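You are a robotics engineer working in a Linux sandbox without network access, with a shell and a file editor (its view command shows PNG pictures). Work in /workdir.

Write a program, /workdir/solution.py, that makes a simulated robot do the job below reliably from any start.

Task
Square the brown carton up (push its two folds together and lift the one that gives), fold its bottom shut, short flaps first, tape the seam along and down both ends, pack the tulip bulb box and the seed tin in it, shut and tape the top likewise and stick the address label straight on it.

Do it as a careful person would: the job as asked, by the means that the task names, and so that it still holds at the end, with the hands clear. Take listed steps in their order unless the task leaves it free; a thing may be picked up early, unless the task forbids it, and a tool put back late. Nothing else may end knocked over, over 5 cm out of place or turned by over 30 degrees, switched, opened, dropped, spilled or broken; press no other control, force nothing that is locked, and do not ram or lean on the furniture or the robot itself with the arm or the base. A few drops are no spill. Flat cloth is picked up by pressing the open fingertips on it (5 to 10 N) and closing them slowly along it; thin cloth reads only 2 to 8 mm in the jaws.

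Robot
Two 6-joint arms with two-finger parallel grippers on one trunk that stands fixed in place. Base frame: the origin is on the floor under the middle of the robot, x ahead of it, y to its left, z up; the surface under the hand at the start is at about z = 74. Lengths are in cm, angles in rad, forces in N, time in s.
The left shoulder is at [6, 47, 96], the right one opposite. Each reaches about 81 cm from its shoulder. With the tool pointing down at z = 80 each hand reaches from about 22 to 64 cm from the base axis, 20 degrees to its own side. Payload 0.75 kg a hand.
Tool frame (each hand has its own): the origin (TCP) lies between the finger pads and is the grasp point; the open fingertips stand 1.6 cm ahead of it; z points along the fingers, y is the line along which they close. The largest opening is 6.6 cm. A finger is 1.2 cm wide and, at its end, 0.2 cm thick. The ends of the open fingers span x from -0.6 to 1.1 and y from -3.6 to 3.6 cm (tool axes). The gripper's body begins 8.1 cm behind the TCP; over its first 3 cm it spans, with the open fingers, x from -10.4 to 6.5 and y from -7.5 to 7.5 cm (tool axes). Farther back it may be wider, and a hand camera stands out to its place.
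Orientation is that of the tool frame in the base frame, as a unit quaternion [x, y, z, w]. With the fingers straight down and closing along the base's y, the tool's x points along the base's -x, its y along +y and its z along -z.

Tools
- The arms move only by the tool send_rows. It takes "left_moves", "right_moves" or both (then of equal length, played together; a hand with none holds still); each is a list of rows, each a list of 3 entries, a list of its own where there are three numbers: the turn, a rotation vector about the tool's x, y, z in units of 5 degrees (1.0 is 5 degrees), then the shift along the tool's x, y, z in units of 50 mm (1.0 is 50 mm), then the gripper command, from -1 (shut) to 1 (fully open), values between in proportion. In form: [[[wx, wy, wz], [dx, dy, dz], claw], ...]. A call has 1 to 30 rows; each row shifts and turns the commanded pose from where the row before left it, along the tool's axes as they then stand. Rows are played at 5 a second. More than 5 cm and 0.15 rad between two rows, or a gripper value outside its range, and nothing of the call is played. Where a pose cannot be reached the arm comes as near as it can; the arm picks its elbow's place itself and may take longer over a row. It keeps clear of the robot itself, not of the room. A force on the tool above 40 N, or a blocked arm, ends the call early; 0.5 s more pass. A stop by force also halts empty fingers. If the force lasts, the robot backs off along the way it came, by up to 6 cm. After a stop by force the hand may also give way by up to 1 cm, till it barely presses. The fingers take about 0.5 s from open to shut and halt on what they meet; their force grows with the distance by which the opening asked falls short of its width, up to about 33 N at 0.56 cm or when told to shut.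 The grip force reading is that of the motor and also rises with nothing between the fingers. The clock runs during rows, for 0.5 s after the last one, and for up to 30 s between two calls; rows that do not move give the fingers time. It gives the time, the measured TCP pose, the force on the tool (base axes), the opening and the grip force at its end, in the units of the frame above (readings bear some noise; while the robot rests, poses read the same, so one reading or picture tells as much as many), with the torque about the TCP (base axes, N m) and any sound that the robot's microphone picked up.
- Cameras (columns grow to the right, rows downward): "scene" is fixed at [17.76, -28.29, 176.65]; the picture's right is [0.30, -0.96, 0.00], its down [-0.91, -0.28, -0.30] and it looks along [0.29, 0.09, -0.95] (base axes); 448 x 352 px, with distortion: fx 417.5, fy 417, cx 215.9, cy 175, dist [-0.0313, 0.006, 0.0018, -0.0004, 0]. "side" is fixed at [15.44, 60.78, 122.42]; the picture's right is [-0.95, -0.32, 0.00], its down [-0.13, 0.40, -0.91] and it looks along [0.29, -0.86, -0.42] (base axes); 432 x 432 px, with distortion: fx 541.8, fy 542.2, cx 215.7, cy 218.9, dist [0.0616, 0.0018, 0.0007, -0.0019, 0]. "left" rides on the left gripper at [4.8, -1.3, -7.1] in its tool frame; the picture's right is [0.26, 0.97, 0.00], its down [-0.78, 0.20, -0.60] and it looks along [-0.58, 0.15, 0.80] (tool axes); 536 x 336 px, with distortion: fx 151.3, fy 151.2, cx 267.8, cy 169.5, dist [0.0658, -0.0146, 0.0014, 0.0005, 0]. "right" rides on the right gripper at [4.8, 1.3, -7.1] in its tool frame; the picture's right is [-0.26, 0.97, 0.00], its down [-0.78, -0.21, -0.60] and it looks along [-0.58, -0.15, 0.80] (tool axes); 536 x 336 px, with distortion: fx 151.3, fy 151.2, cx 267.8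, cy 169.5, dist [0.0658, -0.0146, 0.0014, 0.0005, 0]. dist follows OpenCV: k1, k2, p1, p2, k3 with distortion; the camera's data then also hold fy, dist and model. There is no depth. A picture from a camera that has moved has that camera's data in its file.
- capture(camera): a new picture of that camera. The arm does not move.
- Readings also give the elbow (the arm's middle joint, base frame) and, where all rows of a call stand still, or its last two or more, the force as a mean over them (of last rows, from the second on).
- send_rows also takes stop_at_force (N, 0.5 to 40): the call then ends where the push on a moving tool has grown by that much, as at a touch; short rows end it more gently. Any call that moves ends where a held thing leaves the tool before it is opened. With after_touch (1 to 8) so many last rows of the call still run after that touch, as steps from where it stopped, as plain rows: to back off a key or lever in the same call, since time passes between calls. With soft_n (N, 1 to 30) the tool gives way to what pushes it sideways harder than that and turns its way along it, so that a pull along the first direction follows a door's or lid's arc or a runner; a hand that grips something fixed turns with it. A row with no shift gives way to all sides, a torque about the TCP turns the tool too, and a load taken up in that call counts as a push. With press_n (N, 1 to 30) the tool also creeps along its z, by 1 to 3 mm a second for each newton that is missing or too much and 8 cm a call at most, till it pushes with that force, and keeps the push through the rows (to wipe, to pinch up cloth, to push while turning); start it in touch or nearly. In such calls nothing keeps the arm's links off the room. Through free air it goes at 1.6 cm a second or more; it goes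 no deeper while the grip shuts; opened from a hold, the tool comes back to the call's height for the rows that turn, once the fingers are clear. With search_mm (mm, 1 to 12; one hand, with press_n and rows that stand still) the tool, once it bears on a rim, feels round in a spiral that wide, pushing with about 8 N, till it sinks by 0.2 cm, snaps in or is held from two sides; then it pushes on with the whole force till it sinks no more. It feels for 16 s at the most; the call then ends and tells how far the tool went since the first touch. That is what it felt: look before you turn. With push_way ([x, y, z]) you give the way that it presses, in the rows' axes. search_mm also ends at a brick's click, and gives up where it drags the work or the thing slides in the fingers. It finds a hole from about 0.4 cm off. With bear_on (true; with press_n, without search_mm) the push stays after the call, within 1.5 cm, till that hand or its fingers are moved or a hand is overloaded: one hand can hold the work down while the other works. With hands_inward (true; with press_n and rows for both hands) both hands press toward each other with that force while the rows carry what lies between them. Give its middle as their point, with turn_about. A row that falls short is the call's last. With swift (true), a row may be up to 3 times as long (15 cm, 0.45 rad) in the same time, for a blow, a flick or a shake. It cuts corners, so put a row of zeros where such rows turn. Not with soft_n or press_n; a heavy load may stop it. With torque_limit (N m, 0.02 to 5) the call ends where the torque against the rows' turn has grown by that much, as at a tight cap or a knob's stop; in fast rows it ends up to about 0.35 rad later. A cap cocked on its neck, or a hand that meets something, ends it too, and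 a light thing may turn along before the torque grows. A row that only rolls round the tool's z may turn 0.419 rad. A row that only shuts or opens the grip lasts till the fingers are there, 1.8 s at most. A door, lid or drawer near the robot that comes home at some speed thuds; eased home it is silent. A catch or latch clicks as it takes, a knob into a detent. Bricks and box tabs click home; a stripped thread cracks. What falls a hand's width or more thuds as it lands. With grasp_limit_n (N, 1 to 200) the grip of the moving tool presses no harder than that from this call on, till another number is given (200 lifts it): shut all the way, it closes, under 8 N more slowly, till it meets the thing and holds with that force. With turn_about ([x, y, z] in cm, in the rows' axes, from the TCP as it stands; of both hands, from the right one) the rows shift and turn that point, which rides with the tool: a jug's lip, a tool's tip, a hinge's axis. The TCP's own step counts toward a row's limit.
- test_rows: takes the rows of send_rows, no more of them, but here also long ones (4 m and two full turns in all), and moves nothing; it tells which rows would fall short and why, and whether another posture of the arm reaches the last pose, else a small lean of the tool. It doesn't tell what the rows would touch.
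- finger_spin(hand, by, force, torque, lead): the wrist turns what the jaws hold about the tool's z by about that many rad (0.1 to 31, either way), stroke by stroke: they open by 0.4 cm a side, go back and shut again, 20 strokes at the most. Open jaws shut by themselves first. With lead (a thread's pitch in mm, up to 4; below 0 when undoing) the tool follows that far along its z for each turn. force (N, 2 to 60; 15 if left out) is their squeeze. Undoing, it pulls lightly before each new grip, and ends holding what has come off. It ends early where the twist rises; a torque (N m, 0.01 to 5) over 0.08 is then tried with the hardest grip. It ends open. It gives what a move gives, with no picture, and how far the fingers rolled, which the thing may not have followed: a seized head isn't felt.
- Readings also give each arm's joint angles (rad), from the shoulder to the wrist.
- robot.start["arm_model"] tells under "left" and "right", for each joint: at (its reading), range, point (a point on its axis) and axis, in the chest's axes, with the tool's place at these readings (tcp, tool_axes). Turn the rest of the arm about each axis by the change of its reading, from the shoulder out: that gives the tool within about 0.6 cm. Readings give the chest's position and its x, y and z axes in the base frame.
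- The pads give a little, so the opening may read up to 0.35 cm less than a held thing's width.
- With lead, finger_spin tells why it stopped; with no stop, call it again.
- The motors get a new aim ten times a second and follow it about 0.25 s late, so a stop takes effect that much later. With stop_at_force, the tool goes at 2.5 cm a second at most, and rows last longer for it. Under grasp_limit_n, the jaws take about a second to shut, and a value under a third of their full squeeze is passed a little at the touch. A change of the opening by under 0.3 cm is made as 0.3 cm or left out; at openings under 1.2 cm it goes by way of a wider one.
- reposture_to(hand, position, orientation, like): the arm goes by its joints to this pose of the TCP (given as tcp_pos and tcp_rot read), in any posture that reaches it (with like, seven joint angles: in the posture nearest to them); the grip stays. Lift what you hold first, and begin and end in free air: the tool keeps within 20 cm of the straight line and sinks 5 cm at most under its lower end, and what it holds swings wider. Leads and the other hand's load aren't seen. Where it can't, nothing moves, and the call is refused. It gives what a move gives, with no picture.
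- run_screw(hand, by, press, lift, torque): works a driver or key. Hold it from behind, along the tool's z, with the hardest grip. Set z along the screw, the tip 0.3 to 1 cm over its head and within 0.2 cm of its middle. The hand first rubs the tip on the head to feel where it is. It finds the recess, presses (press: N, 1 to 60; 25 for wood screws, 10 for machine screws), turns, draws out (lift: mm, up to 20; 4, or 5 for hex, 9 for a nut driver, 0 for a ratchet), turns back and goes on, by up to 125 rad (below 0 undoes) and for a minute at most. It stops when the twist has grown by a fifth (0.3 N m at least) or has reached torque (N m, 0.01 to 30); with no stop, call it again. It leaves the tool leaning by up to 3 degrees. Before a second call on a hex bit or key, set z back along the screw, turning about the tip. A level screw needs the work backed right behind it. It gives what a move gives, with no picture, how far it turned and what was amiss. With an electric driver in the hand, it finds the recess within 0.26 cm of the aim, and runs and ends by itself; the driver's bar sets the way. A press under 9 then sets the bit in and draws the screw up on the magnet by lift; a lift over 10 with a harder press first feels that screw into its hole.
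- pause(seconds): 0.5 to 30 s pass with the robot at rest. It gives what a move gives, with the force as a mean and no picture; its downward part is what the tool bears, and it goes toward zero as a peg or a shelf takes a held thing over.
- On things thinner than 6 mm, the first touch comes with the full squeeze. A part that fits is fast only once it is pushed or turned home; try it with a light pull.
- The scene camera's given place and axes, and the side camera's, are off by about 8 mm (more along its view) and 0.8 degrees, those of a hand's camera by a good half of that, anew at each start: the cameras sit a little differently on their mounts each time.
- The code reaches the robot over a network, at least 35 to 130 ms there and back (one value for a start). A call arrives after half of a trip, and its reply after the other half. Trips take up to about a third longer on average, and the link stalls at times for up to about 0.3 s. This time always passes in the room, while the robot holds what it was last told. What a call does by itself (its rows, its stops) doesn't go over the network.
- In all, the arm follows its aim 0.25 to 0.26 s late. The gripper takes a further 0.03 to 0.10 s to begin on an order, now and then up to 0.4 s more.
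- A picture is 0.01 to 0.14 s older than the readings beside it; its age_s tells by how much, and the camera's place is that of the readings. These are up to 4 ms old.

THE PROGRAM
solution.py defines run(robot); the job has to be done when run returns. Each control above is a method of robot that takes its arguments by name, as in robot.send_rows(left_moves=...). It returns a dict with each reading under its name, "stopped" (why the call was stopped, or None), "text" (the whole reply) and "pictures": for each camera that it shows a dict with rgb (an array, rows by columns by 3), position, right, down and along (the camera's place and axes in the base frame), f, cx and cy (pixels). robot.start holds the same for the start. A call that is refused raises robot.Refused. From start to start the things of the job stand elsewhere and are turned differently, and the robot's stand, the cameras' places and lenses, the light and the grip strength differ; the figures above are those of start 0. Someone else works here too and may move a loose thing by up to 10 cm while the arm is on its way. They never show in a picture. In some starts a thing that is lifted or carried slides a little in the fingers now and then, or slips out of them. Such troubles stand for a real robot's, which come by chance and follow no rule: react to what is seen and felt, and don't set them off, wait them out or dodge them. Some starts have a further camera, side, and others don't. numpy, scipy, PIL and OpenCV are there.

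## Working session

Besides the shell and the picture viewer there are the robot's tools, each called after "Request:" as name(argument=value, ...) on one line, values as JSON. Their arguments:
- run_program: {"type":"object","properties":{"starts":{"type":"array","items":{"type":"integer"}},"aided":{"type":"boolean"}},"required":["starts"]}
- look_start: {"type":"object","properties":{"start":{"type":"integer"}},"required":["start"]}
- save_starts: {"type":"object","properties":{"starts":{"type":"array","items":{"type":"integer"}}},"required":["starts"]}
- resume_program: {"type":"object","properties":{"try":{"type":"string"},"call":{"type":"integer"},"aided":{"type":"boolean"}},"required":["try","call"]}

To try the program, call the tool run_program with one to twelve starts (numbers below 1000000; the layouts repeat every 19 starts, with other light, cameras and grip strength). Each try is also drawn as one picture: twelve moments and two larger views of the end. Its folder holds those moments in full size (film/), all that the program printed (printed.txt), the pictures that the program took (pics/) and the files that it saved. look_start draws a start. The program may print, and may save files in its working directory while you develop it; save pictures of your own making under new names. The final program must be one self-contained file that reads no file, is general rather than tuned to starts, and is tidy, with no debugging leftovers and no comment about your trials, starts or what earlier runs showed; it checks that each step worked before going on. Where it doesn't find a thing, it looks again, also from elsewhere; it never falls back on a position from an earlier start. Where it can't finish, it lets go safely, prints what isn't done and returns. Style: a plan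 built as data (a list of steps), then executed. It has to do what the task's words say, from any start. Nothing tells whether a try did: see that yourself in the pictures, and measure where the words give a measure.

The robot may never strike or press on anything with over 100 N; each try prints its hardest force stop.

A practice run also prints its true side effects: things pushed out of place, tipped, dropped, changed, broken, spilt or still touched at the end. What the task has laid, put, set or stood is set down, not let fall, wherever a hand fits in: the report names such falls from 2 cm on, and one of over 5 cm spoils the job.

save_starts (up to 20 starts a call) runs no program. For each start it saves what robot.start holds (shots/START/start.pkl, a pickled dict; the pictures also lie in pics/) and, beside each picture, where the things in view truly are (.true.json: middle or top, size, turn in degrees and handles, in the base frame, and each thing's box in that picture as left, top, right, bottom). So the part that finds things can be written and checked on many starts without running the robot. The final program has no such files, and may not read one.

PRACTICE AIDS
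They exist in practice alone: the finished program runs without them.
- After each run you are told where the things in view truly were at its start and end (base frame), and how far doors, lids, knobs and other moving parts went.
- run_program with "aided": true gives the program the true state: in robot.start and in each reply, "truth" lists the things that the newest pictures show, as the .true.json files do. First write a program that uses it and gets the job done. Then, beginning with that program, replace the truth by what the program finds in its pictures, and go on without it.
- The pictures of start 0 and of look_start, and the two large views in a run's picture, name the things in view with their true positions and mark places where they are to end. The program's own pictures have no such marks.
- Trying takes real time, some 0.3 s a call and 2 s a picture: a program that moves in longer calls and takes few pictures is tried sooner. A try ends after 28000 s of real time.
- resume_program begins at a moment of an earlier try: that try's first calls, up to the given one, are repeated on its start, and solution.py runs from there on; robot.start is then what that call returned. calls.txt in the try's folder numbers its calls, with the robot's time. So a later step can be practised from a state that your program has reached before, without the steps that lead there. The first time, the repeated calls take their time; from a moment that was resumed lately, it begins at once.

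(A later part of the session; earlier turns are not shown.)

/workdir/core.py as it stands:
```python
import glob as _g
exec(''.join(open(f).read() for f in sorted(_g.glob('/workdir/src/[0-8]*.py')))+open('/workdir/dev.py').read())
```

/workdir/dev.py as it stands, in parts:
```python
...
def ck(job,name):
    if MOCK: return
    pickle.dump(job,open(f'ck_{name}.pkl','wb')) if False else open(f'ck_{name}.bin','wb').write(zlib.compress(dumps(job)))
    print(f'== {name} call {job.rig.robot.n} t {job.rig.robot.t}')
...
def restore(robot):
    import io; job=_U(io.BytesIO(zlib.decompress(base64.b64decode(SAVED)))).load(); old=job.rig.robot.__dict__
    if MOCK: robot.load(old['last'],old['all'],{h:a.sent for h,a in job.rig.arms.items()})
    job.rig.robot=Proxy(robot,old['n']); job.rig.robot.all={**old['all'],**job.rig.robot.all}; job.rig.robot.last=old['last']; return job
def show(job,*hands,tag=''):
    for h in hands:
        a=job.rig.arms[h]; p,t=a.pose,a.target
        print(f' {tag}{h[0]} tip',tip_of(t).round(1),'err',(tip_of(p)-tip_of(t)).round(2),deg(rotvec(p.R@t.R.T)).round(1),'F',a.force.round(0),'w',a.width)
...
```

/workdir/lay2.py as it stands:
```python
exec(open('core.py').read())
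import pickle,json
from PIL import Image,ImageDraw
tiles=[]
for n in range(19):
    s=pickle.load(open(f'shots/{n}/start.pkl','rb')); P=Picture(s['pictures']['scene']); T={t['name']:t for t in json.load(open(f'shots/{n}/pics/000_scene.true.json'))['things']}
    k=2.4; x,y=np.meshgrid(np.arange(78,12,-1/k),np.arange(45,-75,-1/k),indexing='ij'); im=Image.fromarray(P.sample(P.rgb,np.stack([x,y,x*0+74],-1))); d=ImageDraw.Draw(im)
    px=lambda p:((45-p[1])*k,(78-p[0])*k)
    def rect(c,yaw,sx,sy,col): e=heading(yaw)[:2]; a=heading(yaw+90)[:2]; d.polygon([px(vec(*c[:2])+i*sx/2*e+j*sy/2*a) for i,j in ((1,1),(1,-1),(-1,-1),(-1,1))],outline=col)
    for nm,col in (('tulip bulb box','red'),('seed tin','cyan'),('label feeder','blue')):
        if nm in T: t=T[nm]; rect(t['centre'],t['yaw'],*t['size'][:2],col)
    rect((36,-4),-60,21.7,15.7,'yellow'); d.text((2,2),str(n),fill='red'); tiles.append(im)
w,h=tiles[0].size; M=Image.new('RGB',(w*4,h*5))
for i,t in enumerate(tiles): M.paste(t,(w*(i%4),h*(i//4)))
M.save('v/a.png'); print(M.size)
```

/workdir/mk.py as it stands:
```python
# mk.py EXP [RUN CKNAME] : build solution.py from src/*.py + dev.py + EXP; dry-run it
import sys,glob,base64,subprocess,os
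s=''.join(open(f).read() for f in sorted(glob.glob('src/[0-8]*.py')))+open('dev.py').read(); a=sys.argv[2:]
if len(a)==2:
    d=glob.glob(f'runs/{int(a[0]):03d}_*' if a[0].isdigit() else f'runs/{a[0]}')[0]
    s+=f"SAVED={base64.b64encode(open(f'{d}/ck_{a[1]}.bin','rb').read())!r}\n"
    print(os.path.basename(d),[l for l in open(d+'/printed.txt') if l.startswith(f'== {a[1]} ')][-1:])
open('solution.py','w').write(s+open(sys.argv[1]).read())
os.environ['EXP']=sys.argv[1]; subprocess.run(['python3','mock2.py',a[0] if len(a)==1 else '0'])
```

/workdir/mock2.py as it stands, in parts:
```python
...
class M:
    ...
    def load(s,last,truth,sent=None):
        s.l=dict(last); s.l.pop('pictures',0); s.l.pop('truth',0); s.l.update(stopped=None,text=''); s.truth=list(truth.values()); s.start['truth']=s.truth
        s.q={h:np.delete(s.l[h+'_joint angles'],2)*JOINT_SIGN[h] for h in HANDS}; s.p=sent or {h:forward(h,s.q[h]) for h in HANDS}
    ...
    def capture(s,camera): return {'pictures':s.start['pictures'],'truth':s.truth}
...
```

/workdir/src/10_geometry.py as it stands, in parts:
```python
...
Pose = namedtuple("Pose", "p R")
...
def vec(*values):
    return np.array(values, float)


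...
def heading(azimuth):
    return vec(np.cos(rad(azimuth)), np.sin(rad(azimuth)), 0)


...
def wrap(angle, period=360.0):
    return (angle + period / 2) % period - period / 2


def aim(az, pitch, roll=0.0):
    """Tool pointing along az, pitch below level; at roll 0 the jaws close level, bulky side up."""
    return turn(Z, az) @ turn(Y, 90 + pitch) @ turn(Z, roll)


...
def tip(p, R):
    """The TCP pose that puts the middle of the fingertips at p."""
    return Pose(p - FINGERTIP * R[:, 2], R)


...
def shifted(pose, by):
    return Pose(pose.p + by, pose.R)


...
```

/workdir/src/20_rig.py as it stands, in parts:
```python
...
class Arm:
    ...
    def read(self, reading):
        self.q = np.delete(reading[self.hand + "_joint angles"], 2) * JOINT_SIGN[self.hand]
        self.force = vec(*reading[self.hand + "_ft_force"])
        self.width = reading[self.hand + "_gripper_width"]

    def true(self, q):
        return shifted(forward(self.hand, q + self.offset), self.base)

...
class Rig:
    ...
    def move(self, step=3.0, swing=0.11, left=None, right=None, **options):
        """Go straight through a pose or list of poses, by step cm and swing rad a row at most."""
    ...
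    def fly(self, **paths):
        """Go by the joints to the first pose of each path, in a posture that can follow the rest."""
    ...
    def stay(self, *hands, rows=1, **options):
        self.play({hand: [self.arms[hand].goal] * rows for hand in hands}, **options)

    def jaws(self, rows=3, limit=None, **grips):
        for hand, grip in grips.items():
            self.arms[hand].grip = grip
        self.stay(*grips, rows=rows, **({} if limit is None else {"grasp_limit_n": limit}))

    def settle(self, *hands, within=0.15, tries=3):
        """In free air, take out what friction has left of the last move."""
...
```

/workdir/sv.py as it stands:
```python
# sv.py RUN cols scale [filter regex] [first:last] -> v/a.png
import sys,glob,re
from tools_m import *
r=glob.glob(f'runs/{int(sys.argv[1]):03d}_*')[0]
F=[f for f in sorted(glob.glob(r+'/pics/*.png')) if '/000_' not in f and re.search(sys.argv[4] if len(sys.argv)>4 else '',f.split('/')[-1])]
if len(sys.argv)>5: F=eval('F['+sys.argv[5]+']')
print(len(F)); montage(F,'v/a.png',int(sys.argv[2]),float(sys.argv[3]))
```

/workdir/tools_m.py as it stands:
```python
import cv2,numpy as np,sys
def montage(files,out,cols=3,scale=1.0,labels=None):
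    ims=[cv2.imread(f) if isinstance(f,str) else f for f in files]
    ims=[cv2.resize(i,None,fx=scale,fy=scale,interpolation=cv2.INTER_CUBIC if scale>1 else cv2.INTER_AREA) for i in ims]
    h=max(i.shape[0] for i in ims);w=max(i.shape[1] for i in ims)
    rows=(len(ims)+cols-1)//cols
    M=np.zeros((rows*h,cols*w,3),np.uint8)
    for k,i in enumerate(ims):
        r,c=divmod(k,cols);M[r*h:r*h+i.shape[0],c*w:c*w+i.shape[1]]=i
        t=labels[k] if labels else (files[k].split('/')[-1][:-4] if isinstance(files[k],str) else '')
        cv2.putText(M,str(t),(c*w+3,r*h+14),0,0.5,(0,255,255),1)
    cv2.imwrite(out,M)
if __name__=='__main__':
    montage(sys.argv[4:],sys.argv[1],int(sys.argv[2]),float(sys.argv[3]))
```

View /workdir/v/a.png

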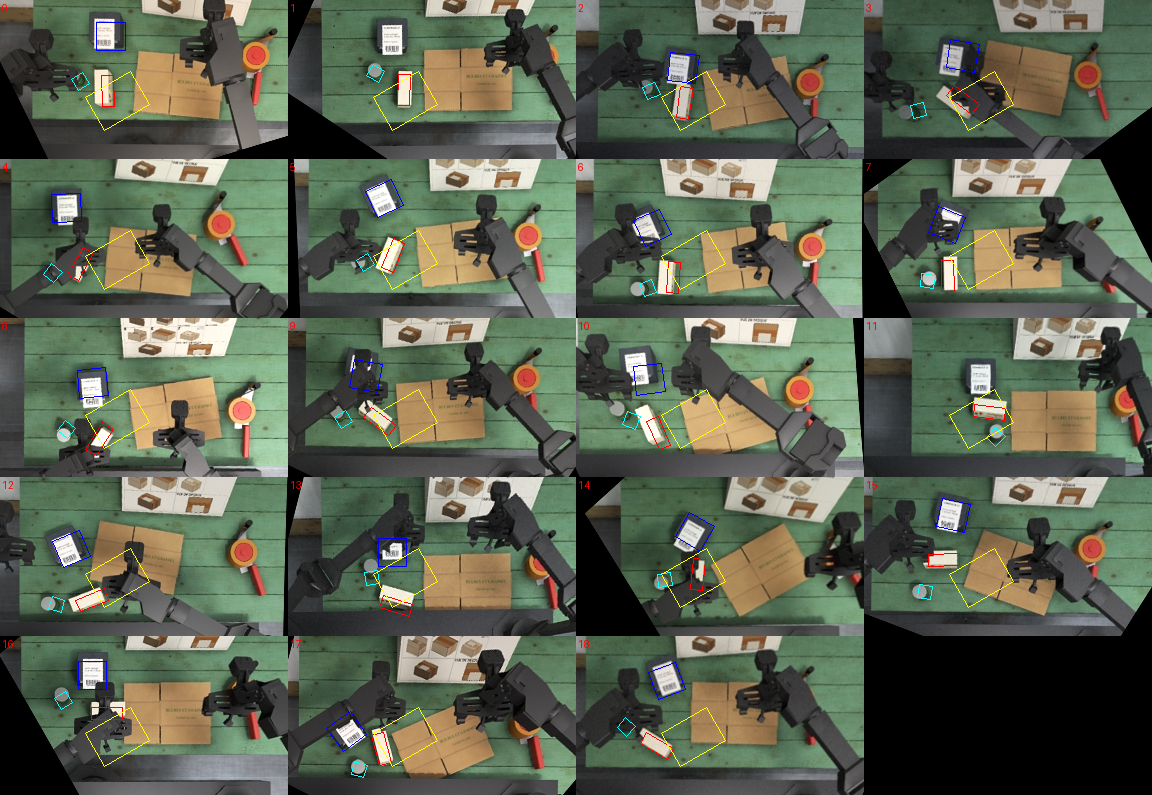

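```bash
cd /workdir
cat > e.py <<'EOF'
@safe
def run(robot):
    job=restore(robot); rig=job.rig; r=rig.robot; T=r.all
    rig.move(right=shifted(rig.right.target,-8*Y))
    t=T['tulip bulb box']; print(t); G=lambda p,yaw,z:Pose(vec(p[0],p[1],z),aim(yaw,90)); y0=wrap(t['yaw']+40,180)-40
    rig.left.grip=1; rig.fly(left=[G(t['centre'],y0,92),G(t['centre'],y0,80.5),G((44,33.5),0,81)]); rig.move(left=G(t['centre'],y0,85)); rig.settle('left'); rig.move(left=G(t['centre'],y0,80.5),step=1.5); rig.jaws(left=-1,rows=6,limit=10); show(job,'left')
    rig.move(left=[G(t['centre'],y0,83),G((44,33.5),0,83)]); rig.settle('left'); rig.move(left=G((44,33.5),0,80.5),step=1); rig.jaws(left=1); rig.move(left=G((44,33.5),0,92)); r.capture(camera='scene'); print(T['tulip bulb box'])
    l=T['address label']; az=l['yaw']+90; d=heading(az); p=vec(*l['centre'])-5.7*d
    L=lambda b,z=0,pitch=12:tip(p+b*d+z*Z,aim(az-20,pitch,-90))
    rig.left.grip=0; rig.fly(left=[L(-3,12,30),L(-3),L(2),L(-12,12)]); rig.move(left=L(-3)); rig.settle('left'); r.capture(camera='left')
    rig.move(left=L(1.8),step=1); rig.settle('left'); r.capture(camera='left'); ck(job,'at')
    rig.jaws(left=-1,rows=5,limit=200); show(job,'left'); r.capture(camera='left'); print(T['address label'])
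    for b,z in ((0,1),(-4,2),(-8,6),(-8,14)):
        rig.move(left=L(b,z),step=1); show(job,'left'); r.capture(camera='left'); print({k:v for k,v in T['address label'].items() if k not in('name','box')})
    r.capture(camera='side'); ck(job,'label')
EOF
python3 mk.py e.py 66 taped
```

```text
mock ok, calls 23 rows 94 min room 0.416 hands near (e.py line: cm) {}
066_start4 ['== taped call 298 t 397.0\n']
```

Request:
resume_program(try="066_start4", call=298, aided=true)

```text
start 4: the program ran to its end; ended at 412 s after 9 calls; force stops 0; side effects: order gun is still touched; tulip bulb box was let fall 2 cm into its place; picture: runs/068_start4/film.png
truly, at the start (base frame, cm): brown carton middle [36.9, -9.4, 74.2], turned -96.0 degrees; tulip bulb box middle [34.3, 11.4, 77.5], turned -30.0 degrees; brown carton inside top [32.4, -8.9, 81.8], turned -96.0 degrees; seed tin middle [30.4, 23.0, 77.7], turned 141.0 degrees; address label middle [55.1, 17.2, 81.5], turned -88.0 degrees; brown carton left wall middle [37.2, -6.4, 74.8], turned to 2.0 degrees (shut 90.0, open 0.0); brown carton left bottom flap middle [28.8, -5.5, 74.8], turned to 0.0 degrees (shut 90.0, open 0.0); brown carton front bottom flap middle [28.0, -8.4, 74.2], turned to 0.0 degrees (shut 90.0, open 0.0); brown carton back wall middle [35.3, -24.3, 75.1], turned to 178.0 degrees (shut 90.0, open 0.0); brown carton left top flap middle [45.6, -7.3, 74.8], turned to 0.0 degrees (shut 90.0, open 0.0); brown carton back bottom flap middle [26.4, -23.3, 75.1], turned to 0.0 degrees (shut 90.0, open 0.0); brown carton front top flap middle [45.7, -10.3, 74.2], turned to 0.0 degrees (shut 90.0, open 0.0); brown carton right wall middle [35.0, -27.3, 74.4], turned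 to 2.0 degrees (shut 90.0, open 0.0); brown carton back top flap middle [44.1, -25.2, 75.1], turned to 0.0 degrees (shut 90.0, open 0.0); brown carton right bottom flap middle [26.5, -26.4, 74.4], turned to -0.0 degrees (shut 90.0, open 0.0); label feeder middle [57.7, 17.3, 77.7], turned -88.0 degrees
truly, at the end (base frame, cm): brown carton middle [31.6, -16.8, 86.6], turned -58.0 degrees; tulip bulb box middle [42.4, 28.5, 77.5], turned -18.0 degrees; brown carton inside top [38.2, -12.8, 91.1], turned -58.0 degrees; seed tin middle [30.4, 23.0, 77.7], turned 141.0 degrees; address label middle [55.1, 17.2, 81.5], turned -88.0 degrees; red tape gun middle [49.9, -40.1, 113.9], turned 115.0 degrees; label feeder middle [57.7, 17.3, 77.7], turned -88.0 degrees; brown carton left wall middle [32.6, -3.8, 86.6], turned to 88.8 degrees (shut 90.0, open 0.0); brown carton left top flap middle [32.6, -3.8, 78.2], turned to -0.0 degrees (shut 90.0, open 0.0); brown carton right bottom flap middle [41.9, -18.7, 91.3], turned to 90.0 degrees (shut 90.0, open 0.0); brown carton left bottom flap middle [34.6, -7.1, 91.3], turned to 90.0 degrees (shut 90.0, open 0.0); brown carton back wall middle [44.9, -9.0, 86.6], turned to 91.2 degrees (shut 90.0, open 0.0); brown carton back top flap middle [44.7, -9.0, 77.8], turned to 2.0 degrees (shut 90.0, open 0.0); brown carton right wall middle [43.9, -22.0, 86.6], turned to 88.8 degrees (shut 90.0, open 0.0)
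truly, parts that move: brown carton left wall turns from 90 (shut) to 0 (open) degrees: 2 at the start, 2 to 88.8 on the way, 88.8 at the end; brown carton left bottom flap turns from 90 (shut) to 0 (open) degrees: 0 at the start, 0 to 90 on the way, 90 at the end; brown carton front bottom flap turns from 90 (shut) to 0 (open) degrees: 0 at the start, 0 to 90.3 on the way, 90.3 at the end; brown carton back wall turns from 90 (shut) to 0 (open) degrees: 178 at the start, 91.2 to 178 on the way, 91.2 at the end; brown carton left top flap turns from 90 (shut) to 0 (open) degrees: 0 at the start, 0 to 0 on the way, -0 at the end; brown carton back bottom flap turns from 90 (shut) to 0 (open) degrees: 0 at the start, 0 to 90.3 on the way, 90.3 at the end; brown carton front top flap turns from 90 (shut) to 0 (open) degrees: 0 at the start, -1.5 to 1.8 on the way, -0.7 at the end; brown carton right wall turns from 90 (shut) to 0 (open) degrees: 2 at the start, 2 to 88.8 on the way, 88.8 at the end
{'name': 'tulip bulb box', 'centre': [41.5, 23.2, 77.5], 'size': [13.0, 5.2, 7.0], 'yaw': -40.0, 'tilt': 0, 'foot_top_z': [74.0, 81.0]}
 l tip [41.5 23.2 78.9] err [-0.16  0.14 -0.13] [ 0.1  0.1 -0.7] F [0. 0. 2.] w 5.12
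  [ 307 ['stopped in row 8 (left hand): the held thing left the tool; the commanded pose is now the measured one'] ]
FAIL Stopped('stopped in row 8 (left hand): the held thing left the tool; the commanded pose is now the measured one') [701, 302] rig.move(left=[G(t['centre'],y0,83),G((44,33.5),0,83)]); rig.settle('l
```

```bash
cd /workdir && head -4 runs/068_start4/printed.txt | cut -c1-250; python3 sv.py 68 3 0.75 left -7:-1
```

```text
{'name': 'tulip bulb box', 'centre': [41.5, 23.2, 77.5], 'size': [13.0, 5.2, 7.0], 'yaw': -40.0, 'tilt': 0, 'foot_top_z': [74.0, 81.0]}
 l tip [41.5 23.2 78.9] err [-0.16  0.14 -0.13] [ 0.1  0.1 -0.7] F [0. 0. 2.] w 5.12
  [ 307 ['stopped in row 8 (left hand): the held thing left the tool; the commanded pose is now the measured one'] ]
FAIL Stopped('stopped in row 8 (left hand): the held thing left the tool; the commanded pose is now the measured one') [701, 302] rig.move(left=[G(t['centre'],y0,83),G((44,33.5),0,83)]); rig.settle('l
0Traceback (most recent call last):
  File "/workdir/sv.py", line 7, in <module>
    print(len(F)); montage(F,'v/a.png',int(sys.argv[2]),float(sys.argv[3]))
                   ~~~~~~~^^^^^^^^^^^^^^^^^^^^^^^^^^^^^^^^^^^^^^^^^^^^^^^^^
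  File "/workdir/tools_m.py", line 5, in montage
    h=max(i.shape[0] for i in ims);w=max(i.shape[1] for i in ims)
ValueError: max() iterable argument is empty
```

View /workdir/v/a.png

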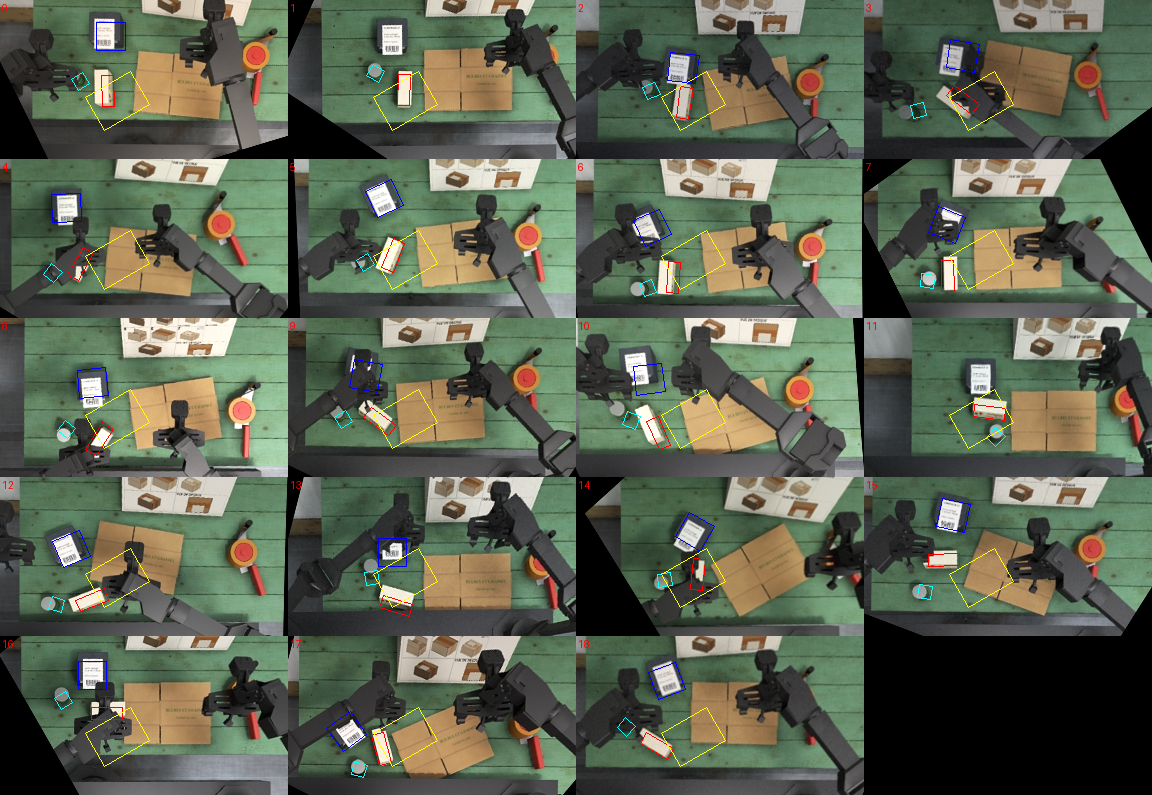

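```bash
cd /workdir && python3 - <<'EOF'
s=open('e.py').read()
old=s[s.index("    t=T['tulip bulb box']"):s.index("    l=T['address label']")]
new='''    G=lambda p,yaw,z:Pose(vec(p[0],p[1],z),aim(yaw,90))
    for k in range(3):
        t=T['tulip bulb box']; y0=wrap(t['yaw']+40,180)-40
        rig.left.grip=1; rig.fly(left=[G(t['centre'],y0,92),G(t['centre'],y0,80.5),G((44,33.5),0,81)]); rig.move(left=G(t['centre'],y0,85)); rig.settle('left'); rig.move(left=G(t['centre'],y0,80.5),step=1.5); rig.jaws(left=-1,rows=6,limit=15); show(job,'left'); print(r.last['left_finger_force'])
        try: rig.move(left=[G(t['centre'],y0,82),G((44,33.5),0,82)]); rig.settle('left'); show(job,'left'); rig.move(left=G((44,33.5),0,80.5),step=1); ok=True
        except Stopped: ok=False; show(job,'left')
        rig.jaws(left=1); rig.move(left=shifted(rig.left.target,10*Z)); r.capture(camera='left'); print(T['tulip bulb box']['centre'])
        if ok: break
'''
open('e.py','w').write(s.replace(old,new))
EOF
python3 mk.py e.py 66 taped; rm v/a.png
```

```text
mock ok, calls 23 rows 93 min room 0.416 hands near (e.py line: cm) {}
066_start4 ['== taped call 298 t 397.0\n']
```

Request:
resume_program(try="066_start4", call=298, aided=true)

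```text
start 4: the program ran to its end; ended at 438 s after 37 calls; force stops 0; side effects: order label is still touched; order gun is still touched; picture: runs/069_start4/film.png
truly, at the start (base frame, cm): brown carton middle [36.9, -9.4, 74.2], turned -96.0 degrees; tulip bulb box middle [34.3, 11.4, 77.5], turned -30.0 degrees; brown carton inside top [32.4, -8.9, 81.8], turned -96.0 degrees; seed tin middle [30.4, 23.0, 77.7], turned 141.0 degrees; address label middle [55.1, 17.2, 81.5], turned -88.0 degrees; brown carton left wall middle [37.2, -6.4, 74.8], turned to 2.0 degrees (shut 90.0, open 0.0); brown carton left bottom flap middle [28.8, -5.5, 74.8], turned to 0.0 degrees (shut 90.0, open 0.0); brown carton front bottom flap middle [28.0, -8.4, 74.2], turned to 0.0 degrees (shut 90.0, open 0.0); brown carton back wall middle [35.3, -24.3, 75.1], turned to 178.0 degrees (shut 90.0, open 0.0); brown carton left top flap middle [45.6, -7.3, 74.8], turned to 0.0 degrees (shut 90.0, open 0.0); brown carton back bottom flap middle [26.4, -23.3, 75.1], turned to 0.0 degrees (shut 90.0, open 0.0); brown carton front top flap middle [45.7, -10.3, 74.2], turned to 0.0 degrees (shut 90.0, open 0.0); brown carton right wall middle [35.0, -27.3, 74.4], turned to 2.0 degrees (shut 90.0, open 0.0); brown carton back top flap middle [44.1, -25.2, 75.1], turned to 0.0 degrees (shut 90.0, open 0.0); brown carton right bottom flap middle [26.5, -26.4, 74.4], turned to -0.0 degrees (shut 90.0, open 0.0); label feeder middle [57.7, 17.3, 77.7], turned -88.0 degrees
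truly, at the end (base frame, cm): brown carton middle [31.6, -16.8, 86.6], turned -58.0 degrees; tulip bulb box middle [44.5, 33.8, 77.5], turned 1.0 degrees; brown carton inside top [38.2, -12.8, 91.1], turned -58.0 degrees; seed tin middle [28.2, 23.3, 77.7], turned 132.0 degrees; address label middle [44.5, 16.9, 93.4], turned -89.0 degrees; red tape gun middle [49.9, -39.9, 114.1], turned 114.0 degrees; brown carton left wall middle [32.6, -3.8, 86.6], turned to 88.8 degrees (shut 90.0, open 0.0); brown carton left bottom flap middle [34.6, -7.1, 91.3], turned to 90.0 degrees (shut 90.0, open 0.0); label feeder middle [57.7, 17.3, 77.7], turned -88.0 degrees; brown carton left top flap middle [32.6, -3.8, 78.2], turned to -0.0 degrees (shut 90.0, open 0.0); brown carton back bottom flap middle [41.6, -11.0, 91.7], turned to 90.3 degrees (shut 90.0, open 0.0); brown carton front bottom flap middle [34.9, -14.8, 91.7], turned to 90.3 degrees (shut 90.0, open 0.0); brown carton right bottom flap middle [41.9, -18.7, 91.3], turned to 90.0 degrees (shut 90.0, open 0.0); brown carton front top flap middle [31.6, -16.8, 77.8], turned to -0.7 degrees (shut 90.0, open 0.0); brown carton right wall middle [43.9, -22.0, 86.6], turned to 88.8 degrees (shut 90.0, open 0.0); brown carton right top flap middle [43.8, -22.0, 78.2], turned to 0.3 degrees (shut 90.0, open 0.0)
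truly, parts that move: brown carton left wall turns from 90 (shut) to 0 (open) degrees: 2 at the start, 2 to 88.8 on the way, 88.8 at the end; brown carton left bottom flap turns from 90 (shut) to 0 (open) degrees: 0 at the start, 0 to 90 on the way, 90 at the end; brown carton front bottom flap turns from 90 (shut) to 0 (open) degrees: 0 at the start, 0 to 90.3 on the way, 90.3 at the end; brown carton back wall turns from 90 (shut) to 0 (open) degrees: 178 at the start, 91.2 to 178 on the way, 91.2 at the end; brown carton left top flap turns from 90 (shut) to 0 (open) degrees: 0 at the start, 0 to 0 on the way, -0 at the end; brown carton back bottom flap turns from 90 (shut) to 0 (open) degrees: 0 at the start, 0 to 90.3 on the way, 90.3 at the end; brown carton front top flap turns from 90 (shut) to 0 (open) degrees: 0 at the start, -0.7 to 0 on the way, -0.7 at the end; brown carton right wall turns from 90 (shut) to 0 (open) degrees: 2 at the start, 2 to 88.8 on the way, 88.8 at the end
 l tip [41.5 23.2 78.9] err [-0.1   0.09 -0.08] [-0.   0.1 -0.1] F [1. 0. 3.] w 5.08
12.7
 l tip [44.  33.5 80.4] err [ 0.22 -0.05  0.  ] [-0.2 -0.2  0.5] F [-0.  0. -6.] w 5.08
[44.5, 33.8, 77.5]
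== at call 324 t 428.9
 l tip [51.2 17.1 81.5] err [ 0.2  -0.19  0.55] [-1.  -0.2 -0.1] F [-3.  3. -1.] w 0.0
{'name': 'address label', 'centre': [55.2, 17.1, 82.0], 'size': [7.6, 11.4, 0.0], 'yaw': -88.0, 'tilt': 2, 'foot_top_z': [81.5, 82.4]}
 l tip [49.4 17.  82.5] err [-0.    0.06 -0.14] [-0.3  0.3 -0.1] F [ 3. -2. -5.] w 0.0
{'centre': [53.2, 17.2, 82.2], 'size': [7.6, 11.4, 0.0], 'yaw': -88.0, 'tilt': 6, 'foot_top_z': [81.5, 82.9]}
 l tip [45.4 16.9 83.5] err [0.16 0.   0.12] [-0.1  0.1 -0.2] F [ 2. -2. -5.] w 0.0
{'centre': [49.3, 17.0, 82.8], 'size': [7.6, 11.4, 0.0], 'yaw': -88.0, 'tilt': 14, 'foot_top_z': [81.5, 84.1]}
 l tip [41.4 16.7 87.5] err [ 0.18 -0.05  0.14] [-0.1 -0.1 -0.1] F [ 3. -2. -4.] w 0.0
{'centre': [44.9, 16.8, 85.6], 'size': [7.6, 11.4, 0.0], 'yaw': -88.0, 'tilt': 27, 'foot_top_z': [83.1, 88.0]}
 l tip [41.4 16.7 95.5] err [-0.21  0.11 -0.03] [ 0.1  0.1 -0.5] F [-1. -0. -4.] w 0.0
{'centre': [44.5, 16.9, 93.5], 'size': [7.6, 11.4, 0.0], 'yaw': -89.0, 'tilt': 27, 'foot_top_z': [91.0, 96.0]}
== label call 335 t 437.9
```

```bash
cd /workdir && python3 - <<'EOF'
from PIL import Image
import glob
F=sorted(glob.glob('runs/069_start4/pics/*left.png'))[-7:]; S=sorted(glob.glob('runs/069_start4/pics/*side.png'))[-1]
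im=Image.new('RGB',(1200,300))
for i,f in enumerate((F[0],F[2],F[-1])): im.paste(Image.open(f).crop((130,30,430,330)),(300*i,0))
im.paste(Image.open(S).crop((130,130,280,280)).resize((300,300),Image.LANCZOS),(900,0))
im.save('v/a.png')
EOF
```

```text
(no output)
```

View /workdir/v/a.png

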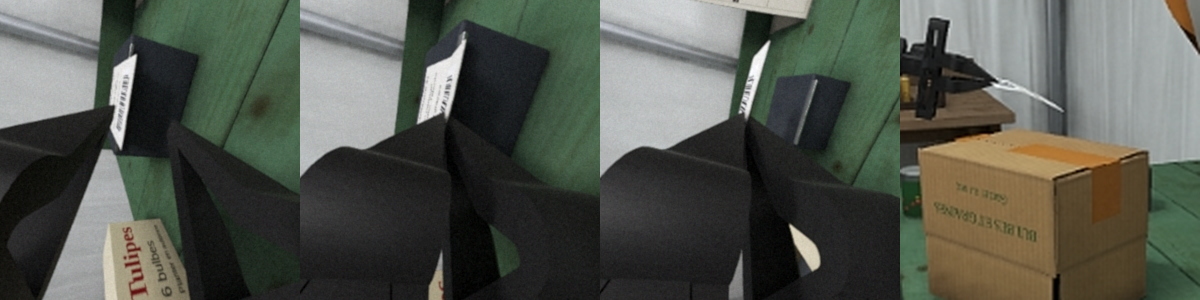

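```bash
cd /workdir && cp e.py e_label0.py
cat > e.py <<'EOF'
@safe
def run(robot):
    job=restore(robot); rig=job.rig; r=rig.robot; T=r.all
    c=vec(38.2,-12.8,86.6); yaw=-58; e=heading(yaw); a=heading(yaw+90); top=c+5.33*Z
    L=lambda s,z,pitch:tip(top+s*e+3.6*a+z*Z,aim(yaw-22,pitch,-90))
    def lab(cam='side'):
        r.capture(camera=cam); l=T['address label']; d=vec(*l['centre'])-top; print('   label',vec(d@e,d@a,d[2]).round(1),l['yaw'],l['tilt'],l['foot_top_z'])
    rig.move(left=[shifted(rig.left.target,7*Z),L(-7,9,15)]); rig.settle('left'); lab()
    rig.move(left=L(-7,3,20),step=1); lab()
    rig.move(left=L(-7,0.4,26),step=0.7); rig.stay('left',rows=2,push={'left':-2*Z}); show(job,'left'); lab(); ck(job,'laid')
    rig.jaws(left=-0.6,rows=3); lab()
    rig.move(left=L(-10,0.5,26),step=0.5,push={'left':0*Z}); lab()
    rig.move(left=L(-16,3,26),step=1); lab(); ck(job,'off')
    Q=lambda s,z:tip(top+s*e+3.6*a+z*Z,aim(yaw-22,50,0))
    rig.move(left=[L(-16,9,26),Q(-2,5),Q(0,2)],grip={'left':0.2})
    for s in (0,-4,-8):
        rig.move(left=[Q(s,2),Q(s,0.2)],step=1); rig.stay('left',rows=2,push={'left':-6*Z}); rig.move(left=Q(s,2),push={'left':0*Z}); lab()
    rig.move(left=[Q(-8,8),Q(-22,8)]); lab('scene')
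EOF
python3 mk.py e.py 69 label
```

```text
mock ok, calls 21 rows 101 min room 0.202 hands near (e.py line: cm) {}
069_start4 ['== label call 335 t 437.9\n']
```

Request:
resume_program(try="069_start4", call=335, aided=true)

```text
start 4: the program ran to its end; ended at 469 s after 28 calls; force stops 0; side effects: order gun is still touched; picture: runs/070_start4/film.png
truly, at the start (base frame, cm): brown carton middle [36.9, -9.4, 74.2], turned -96.0 degrees; tulip bulb box middle [34.3, 11.4, 77.5], turned -30.0 degrees; brown carton inside top [32.4, -8.9, 81.8], turned -96.0 degrees; seed tin middle [30.4, 23.0, 77.7], turned 141.0 degrees; address label middle [55.1, 17.2, 81.5], turned -88.0 degrees; brown carton left wall middle [37.2, -6.4, 74.8], turned to 2.0 degrees (shut 90.0, open 0.0); brown carton left bottom flap middle [28.8, -5.5, 74.8], turned to 0.0 degrees (shut 90.0, open 0.0); brown carton front bottom flap middle [28.0, -8.4, 74.2], turned to 0.0 degrees (shut 90.0, open 0.0); brown carton back wall middle [35.3, -24.3, 75.1], turned to 178.0 degrees (shut 90.0, open 0.0); brown carton left top flap middle [45.6, -7.3, 74.8], turned to 0.0 degrees (shut 90.0, open 0.0); brown carton back bottom flap middle [26.4, -23.3, 75.1], turned to 0.0 degrees (shut 90.0, open 0.0); brown carton front top flap middle [45.7, -10.3, 74.2], turned to 0.0 degrees (shut 90.0, open 0.0); brown carton right wall middle [35.0, -27.3, 74.4], turned to 2.0 degrees (shut 90.0, open 0.0); brown carton back top flap middle [44.1, -25.2, 75.1], turned to 0.0 degrees (shut 90.0, open 0.0); brown carton right bottom flap middle [26.5, -26.4, 74.4], turned to -0.0 degrees (shut 90.0, open 0.0); label feeder middle [57.7, 17.3, 77.7], turned -88.0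 degrees
truly, at the end (base frame, cm): brown carton middle [31.3, -16.6, 86.6], turned -58.0 degrees; tulip bulb box middle [44.5, 33.8, 77.5], turned 1.0 degrees; brown carton inside top [37.8, -12.5, 91.1], turned -58.0 degrees; seed tin middle [28.2, 23.3, 77.7], turned 132.0 degrees; address label middle [36.6, -3.8, 91.8], turned -158.0 degrees; red tape gun middle [49.9, -39.9, 114.1], turned 114.0 degrees; brown carton left bottom flap middle [34.2, -6.9, 91.3], turned to 89.9 degrees (shut 90.0, open 0.0); brown carton left wall middle [32.3, -3.6, 86.6], turned to 88.8 degrees (shut 90.0, open 0.0); brown carton back bottom flap middle [41.3, -10.7, 91.7], turned to 90.3 degrees (shut 90.0, open 0.0); brown carton front bottom flap middle [34.6, -14.6, 91.7], turned to 90.2 degrees (shut 90.0, open 0.0); brown carton left top flap middle [32.3, -3.6, 78.2], turned to -0.0 degrees (shut 90.0, open 0.0); brown carton back wall middle [44.5, -8.7, 86.6], turned to 91.2 degrees (shut 90.0, open 0.0); brown carton right bottom flap middle [41.6, -18.4, 91.3], turned to 90.0 degrees (shut 90.0, open 0.0); brown carton back top flap middle [44.5, -8.7, 77.8], turned to 0.9 degrees (shut 90.0, open 0.0); brown carton front top flap middle [31.4, -16.6, 77.8], turned to 0.2 degrees (shut 90.0, open 0.0); brown carton right wall middle [43.6, -21.7, 86.6], turned to 88.8 degrees (shut 90.0, open 0.0)
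truly, parts that move: brown carton left wall turns from 90 (shut) to 0 (open) degrees: 2 at the start, 2 to 88.8 on the way, 88.8 at the end; brown carton left bottom flap turns from 90 (shut) to 0 (open) degrees: 0 at the start, 0 to 90 on the way, 89.9 at the end; brown carton front bottom flap turns from 90 (shut) to 0 (open) degrees: 0 at the start, 0 to 90.3 on the way, 90.2 at the end; brown carton back wall turns from 90 (shut) to 0 (open) degrees: 178 at the start, 91.2 to 178 on the way, 91.2 at the end; brown carton left top flap turns from 90 (shut) to 0 (open) degrees: 0 at the start, 0 to 0 on the way, -0 at the end; brown carton back bottom flap turns from 90 (shut) to 0 (open) degrees: 0 at the start, 0 to 90.3 on the way, 90.3 at the end; brown carton front top flap turns from 90 (shut) to 0 (open) degrees: 0 at the start, -0.7 to 0.4 on the way, 0.2 at the end; brown carton right wall turns from 90 (shut) to 0 (open) degrees: 2 at the start, 2 to 88.8 on the way, 88.8 at the end
   label [-3.6  3.3  6.8] -150.0 30 [95.9, 101.5]
   label [-3.   3.3  1.9] -151.0 19 [91.9, 95.6]
 l tip [37.5 -5.  92.3] err [ 0.15 -0.09  0.58] [-0.6  0.3  0.6] F [-5.  5.  8.] w 0.0
   label [-2.8  3.1  1. ] -151.0 6 [91.9, 93.9]
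== laid call 342 t 445.5
   label [-2.9  3.2  0.5] -151.0 5 [91.9, 93.0]
   label [-6.1  3.2  1.4] -151.0 9 [92.3, 94.2]
   label [-12.4   3.    1.7] -152.0 17 [91.9, 95.4]
== off call 348 t 451.1
   label [-2.9  4.3  4.6] 145.0 55 [91.8, 101.2]
   label [-6.1  4.4  2.7] -167.0 45 [91.8, 97.4]
   label [-8.7  3.3  1.4] -154.0 30 [90.7, 96.0]
   label [-8.5  3.4 -0.1] -158.0 0 [91.6, 92.0]
```

```bash
cd /workdir && python3 - <<'EOF'
from PIL import Image
import glob
F=sorted(glob.glob('runs/070_start4/pics/*side.png'))[-9:]
im=Image.new('RGB',(1200,440))
for i,f in enumerate(F[1:]): im.paste(Image.open(f).crop((120,140,270,250)).resize((300,220),Image.LANCZOS),(300*(i%4),220*(i//4)))
im.save('v/a.png')
EOF
```

```text
(no output)
```

View /workdir/v/a.png

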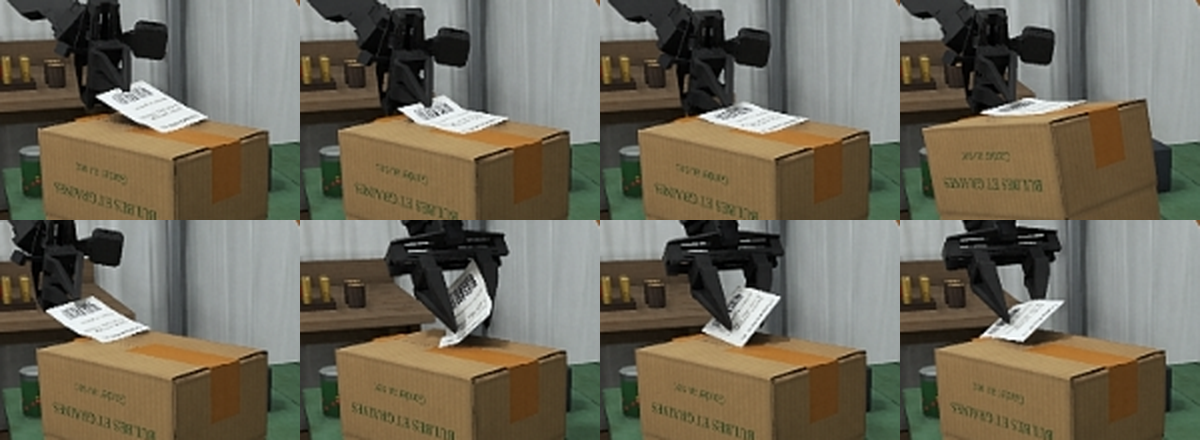

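```bash
cd /workdir
cat e_square.py | cut -c1-330; echo; cat e_stand.py | cut -c1-330; python3 - <<'EOF'
import json,numpy as np
for n in range(19):
    T={t['name']:t for t in json.load(open(f'shots/{n}/pics/000_scene.true.json'))['things']}
    import glob
    for f in glob.glob(f'shots/{n}/pics/*.true.json'): T.update({t['name']:t for t in json.load(open(f))['things']})
    b=T['brown carton']; y=np.radians(b['yaw']); e=np.array([np.cos(y),np.sin(y)]); a=np.array([-e[1],e[0]]); c=np.array(b['centre'][:2])
    f=lambda n:(lambda d:f"{d@e:5.0f},{d@a:3.0f}")(np.array(T[n]['centre'][:2])-c) if n in T else '   ?    '
    print(n,c,b['yaw'],'feeder',f('label feeder'),'gun',f('red tape gun'),T.get('red tape gun',{}).get('yaw',0)-b['yaw']-90,'leaf',f('leaflet'))
EOF
```

```text
@safe
def run(robot):
    job=restore(robot); rig=job.rig; r=rig.robot; T=r.all
    P=rig.left.target; yaw=azimuth(P.R[:,2]); e=heading(yaw); L=tip_of(P)+0.3*e; L[2]=TABLE; H=L+21.38*e; RR=aim(yaw+180,65,90)
    l=lambda d,z,p=30:tip(L+d*e+z*Z,aim(yaw,p,0))
    rig.move(left=[shifted(P,-1.5*e+1*Z),shifted(P,-2*e+12*Z)],push={'left':0*e}); rig.left.grip=1
    rig.fly(left=[l(0,12),l(-2,1)]); rig.move(left=l(-1.5,3)); 
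    rig.move(left=l(-1,0.9),right=shifted(cage(H,e,24,RR),2.2*e),step=1.5,push={'left':-3*Z}); show(job,'left')
    rig.move(left=l(0,0.9),right=cage(H,e,26,RR),step=1.5); show(job,'left'); state(job,'scene')
    for th0,th1,P in ((30,55,2),(60,100,1.5)):
        A=np.arange(th0,th1+1,5)
        rig.move(left=[l(0-0.5*x/100,0.9) for x in A],right=[cage(H,e,x,RR,sink=0.8) for x in A],step=1,push={'left':0.8*P*e-3*Z,'right':-P*e}); show(job,*HANDS); state(job,'scene')
    s=8
    rig.move(left=l(-0.5+s,1.4),right=cage(H+s*e,e,100,RR,sink=0.8),step=1,push={'left':1.5*e}); H=H+s*e; show(job,*HANDS); state(job,'scene')
    rig.stay('right',rows=2,push={'right':-2*e-6*Z}); show(job,'right')
    rig.move(left=[l(2,2.5),l(-4,12),l(-8,20)],push={'left':0*e},step=2); state(job,'scene')
    for A in (np.arange(105,116,5),np.arange(120,136,5)):
        rig.move(right=[cage(H,e,x,RR,sink=0.8) for x in A],step=1,hold=2); show(job,'right'); state(job,'scene')
    rig.move(right=[cage(H,e,x,RR,sink=0.5) for x in np.arange(130,99,-5)],step=1,push={'right':0*e}); state(job,'scene')
    P=rig.right.target; rig.move(right=shifted(P,-8*P.R[:,2])); state(job,'scene'); rig.swing(**PARK); state(job); ck(job,'tube')

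@safe
def run(robot):
    job=restore(robot); rig=job.rig; r=rig.robot; T=r.all
    c=vec(36.4,-17.3,81.8); th=83; yaw=-94; e=heading(yaw); a=heading(yaw+90)
    hinge=c+7.68*np.cos(rad(th))*e+7.68*np.sin(rad(th))*Z-5.15*a
    def g(d,p,z=0): R=aim(yaw+90,p,-90); return tip(hinge+d*R[:,2]+z*Z,R)
    C=vec(38,-14,0); Y2=-65; a2=heading(Y2+90); f=lambda z,p=87:tip(C+7.68*a2+z*Z,aim(Y2+90,p,-90))
    rig.right.grip=1
    rig.fly(right=[g(-10,25,6),g(-9.5,20,-2),g(-1.2,13),g(-1.2,13,10),f(101),f(93)])
    rig.move(right=g(-9.5,20,-2)); rig.settle('right')
    rig.move(right=[g(-5,15,-0.5),g(-1.2,13)],step=1.5); show(job,'right')
    rig.jaws(rows=6,limit=15,right=-1); state(job,'scene')
    rig.move(right=[g(-1.2,13,8),g(0,40,12),f(101,70),f(96)],push={'right':0.9*Z}); rig.settle('right'); show(job,'right'); state(job)
    rig.move(right=f(92.7),step=0.7,hold=1,push={'right':0*Z}); show(job,'right')
    rig.jaws(right=0); rig.move(right=f(103)); rig.swing(**PARK); c,yaw=carton(job); ck(job,'stand')
    e=heading(yaw); a=heading(yaw+90); rig.left.grip=rig.right.grip=-1
    def sh(s,phi,rr,out=0,up=0):
        return tip(c+4.75*Z-2.5*a+s*(10.68+out-rr*np.sin(rad(phi))+0.4*np.cos(rad(phi)))*e+(rr*np.cos(rad(phi))+0.4*np.sin(rad(phi))+up)*Z,aim(yaw+90+90*s,68,90*s))
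    both=lambda *A,**k:dict(left=[sh(-1,*x) for x in A],right=[sh(1,*x) for x in A])
    rig.fly(**both((0,6,3,8),(0,6,2),(135,3.5))); rig.move(**both((0,6,2))); rig.settle(*HANDS)
    rig.move(step=1,**both(*[(p,np.interp(p,(0,90,135),(6,4.5,3.5))) for p in (0,15,30,45)])); show(job,*HANDS); state(job,'scene')
    rig.move(step=1,**both(*[(p,np.interp(p,(0,90,135),(6,4.5,3.5))) for p in (60,75,90)])); show(job,*HANDS); state(job,'scene')
    rig.move(step=1,hold=1,**both(*[(p,np.interp(p,(0,90,135),(6,4.5,3.5))) for p in (105,120,135,145)])); show(job,*HANDS); state(job,'scene')
    rig.move(**both((90,3.5,0,3),(90,3.5,2,12))); c,yaw=carton(job); ck(job,'short')
0 [ 43.  -22.6] -95.0 feeder   -23, 18 gun    38, 10 -2.0 leaf    ?    Traceback (most recent call last):
  File "<stdin>", line 6, in <module>
KeyError: 'brown carton'
```

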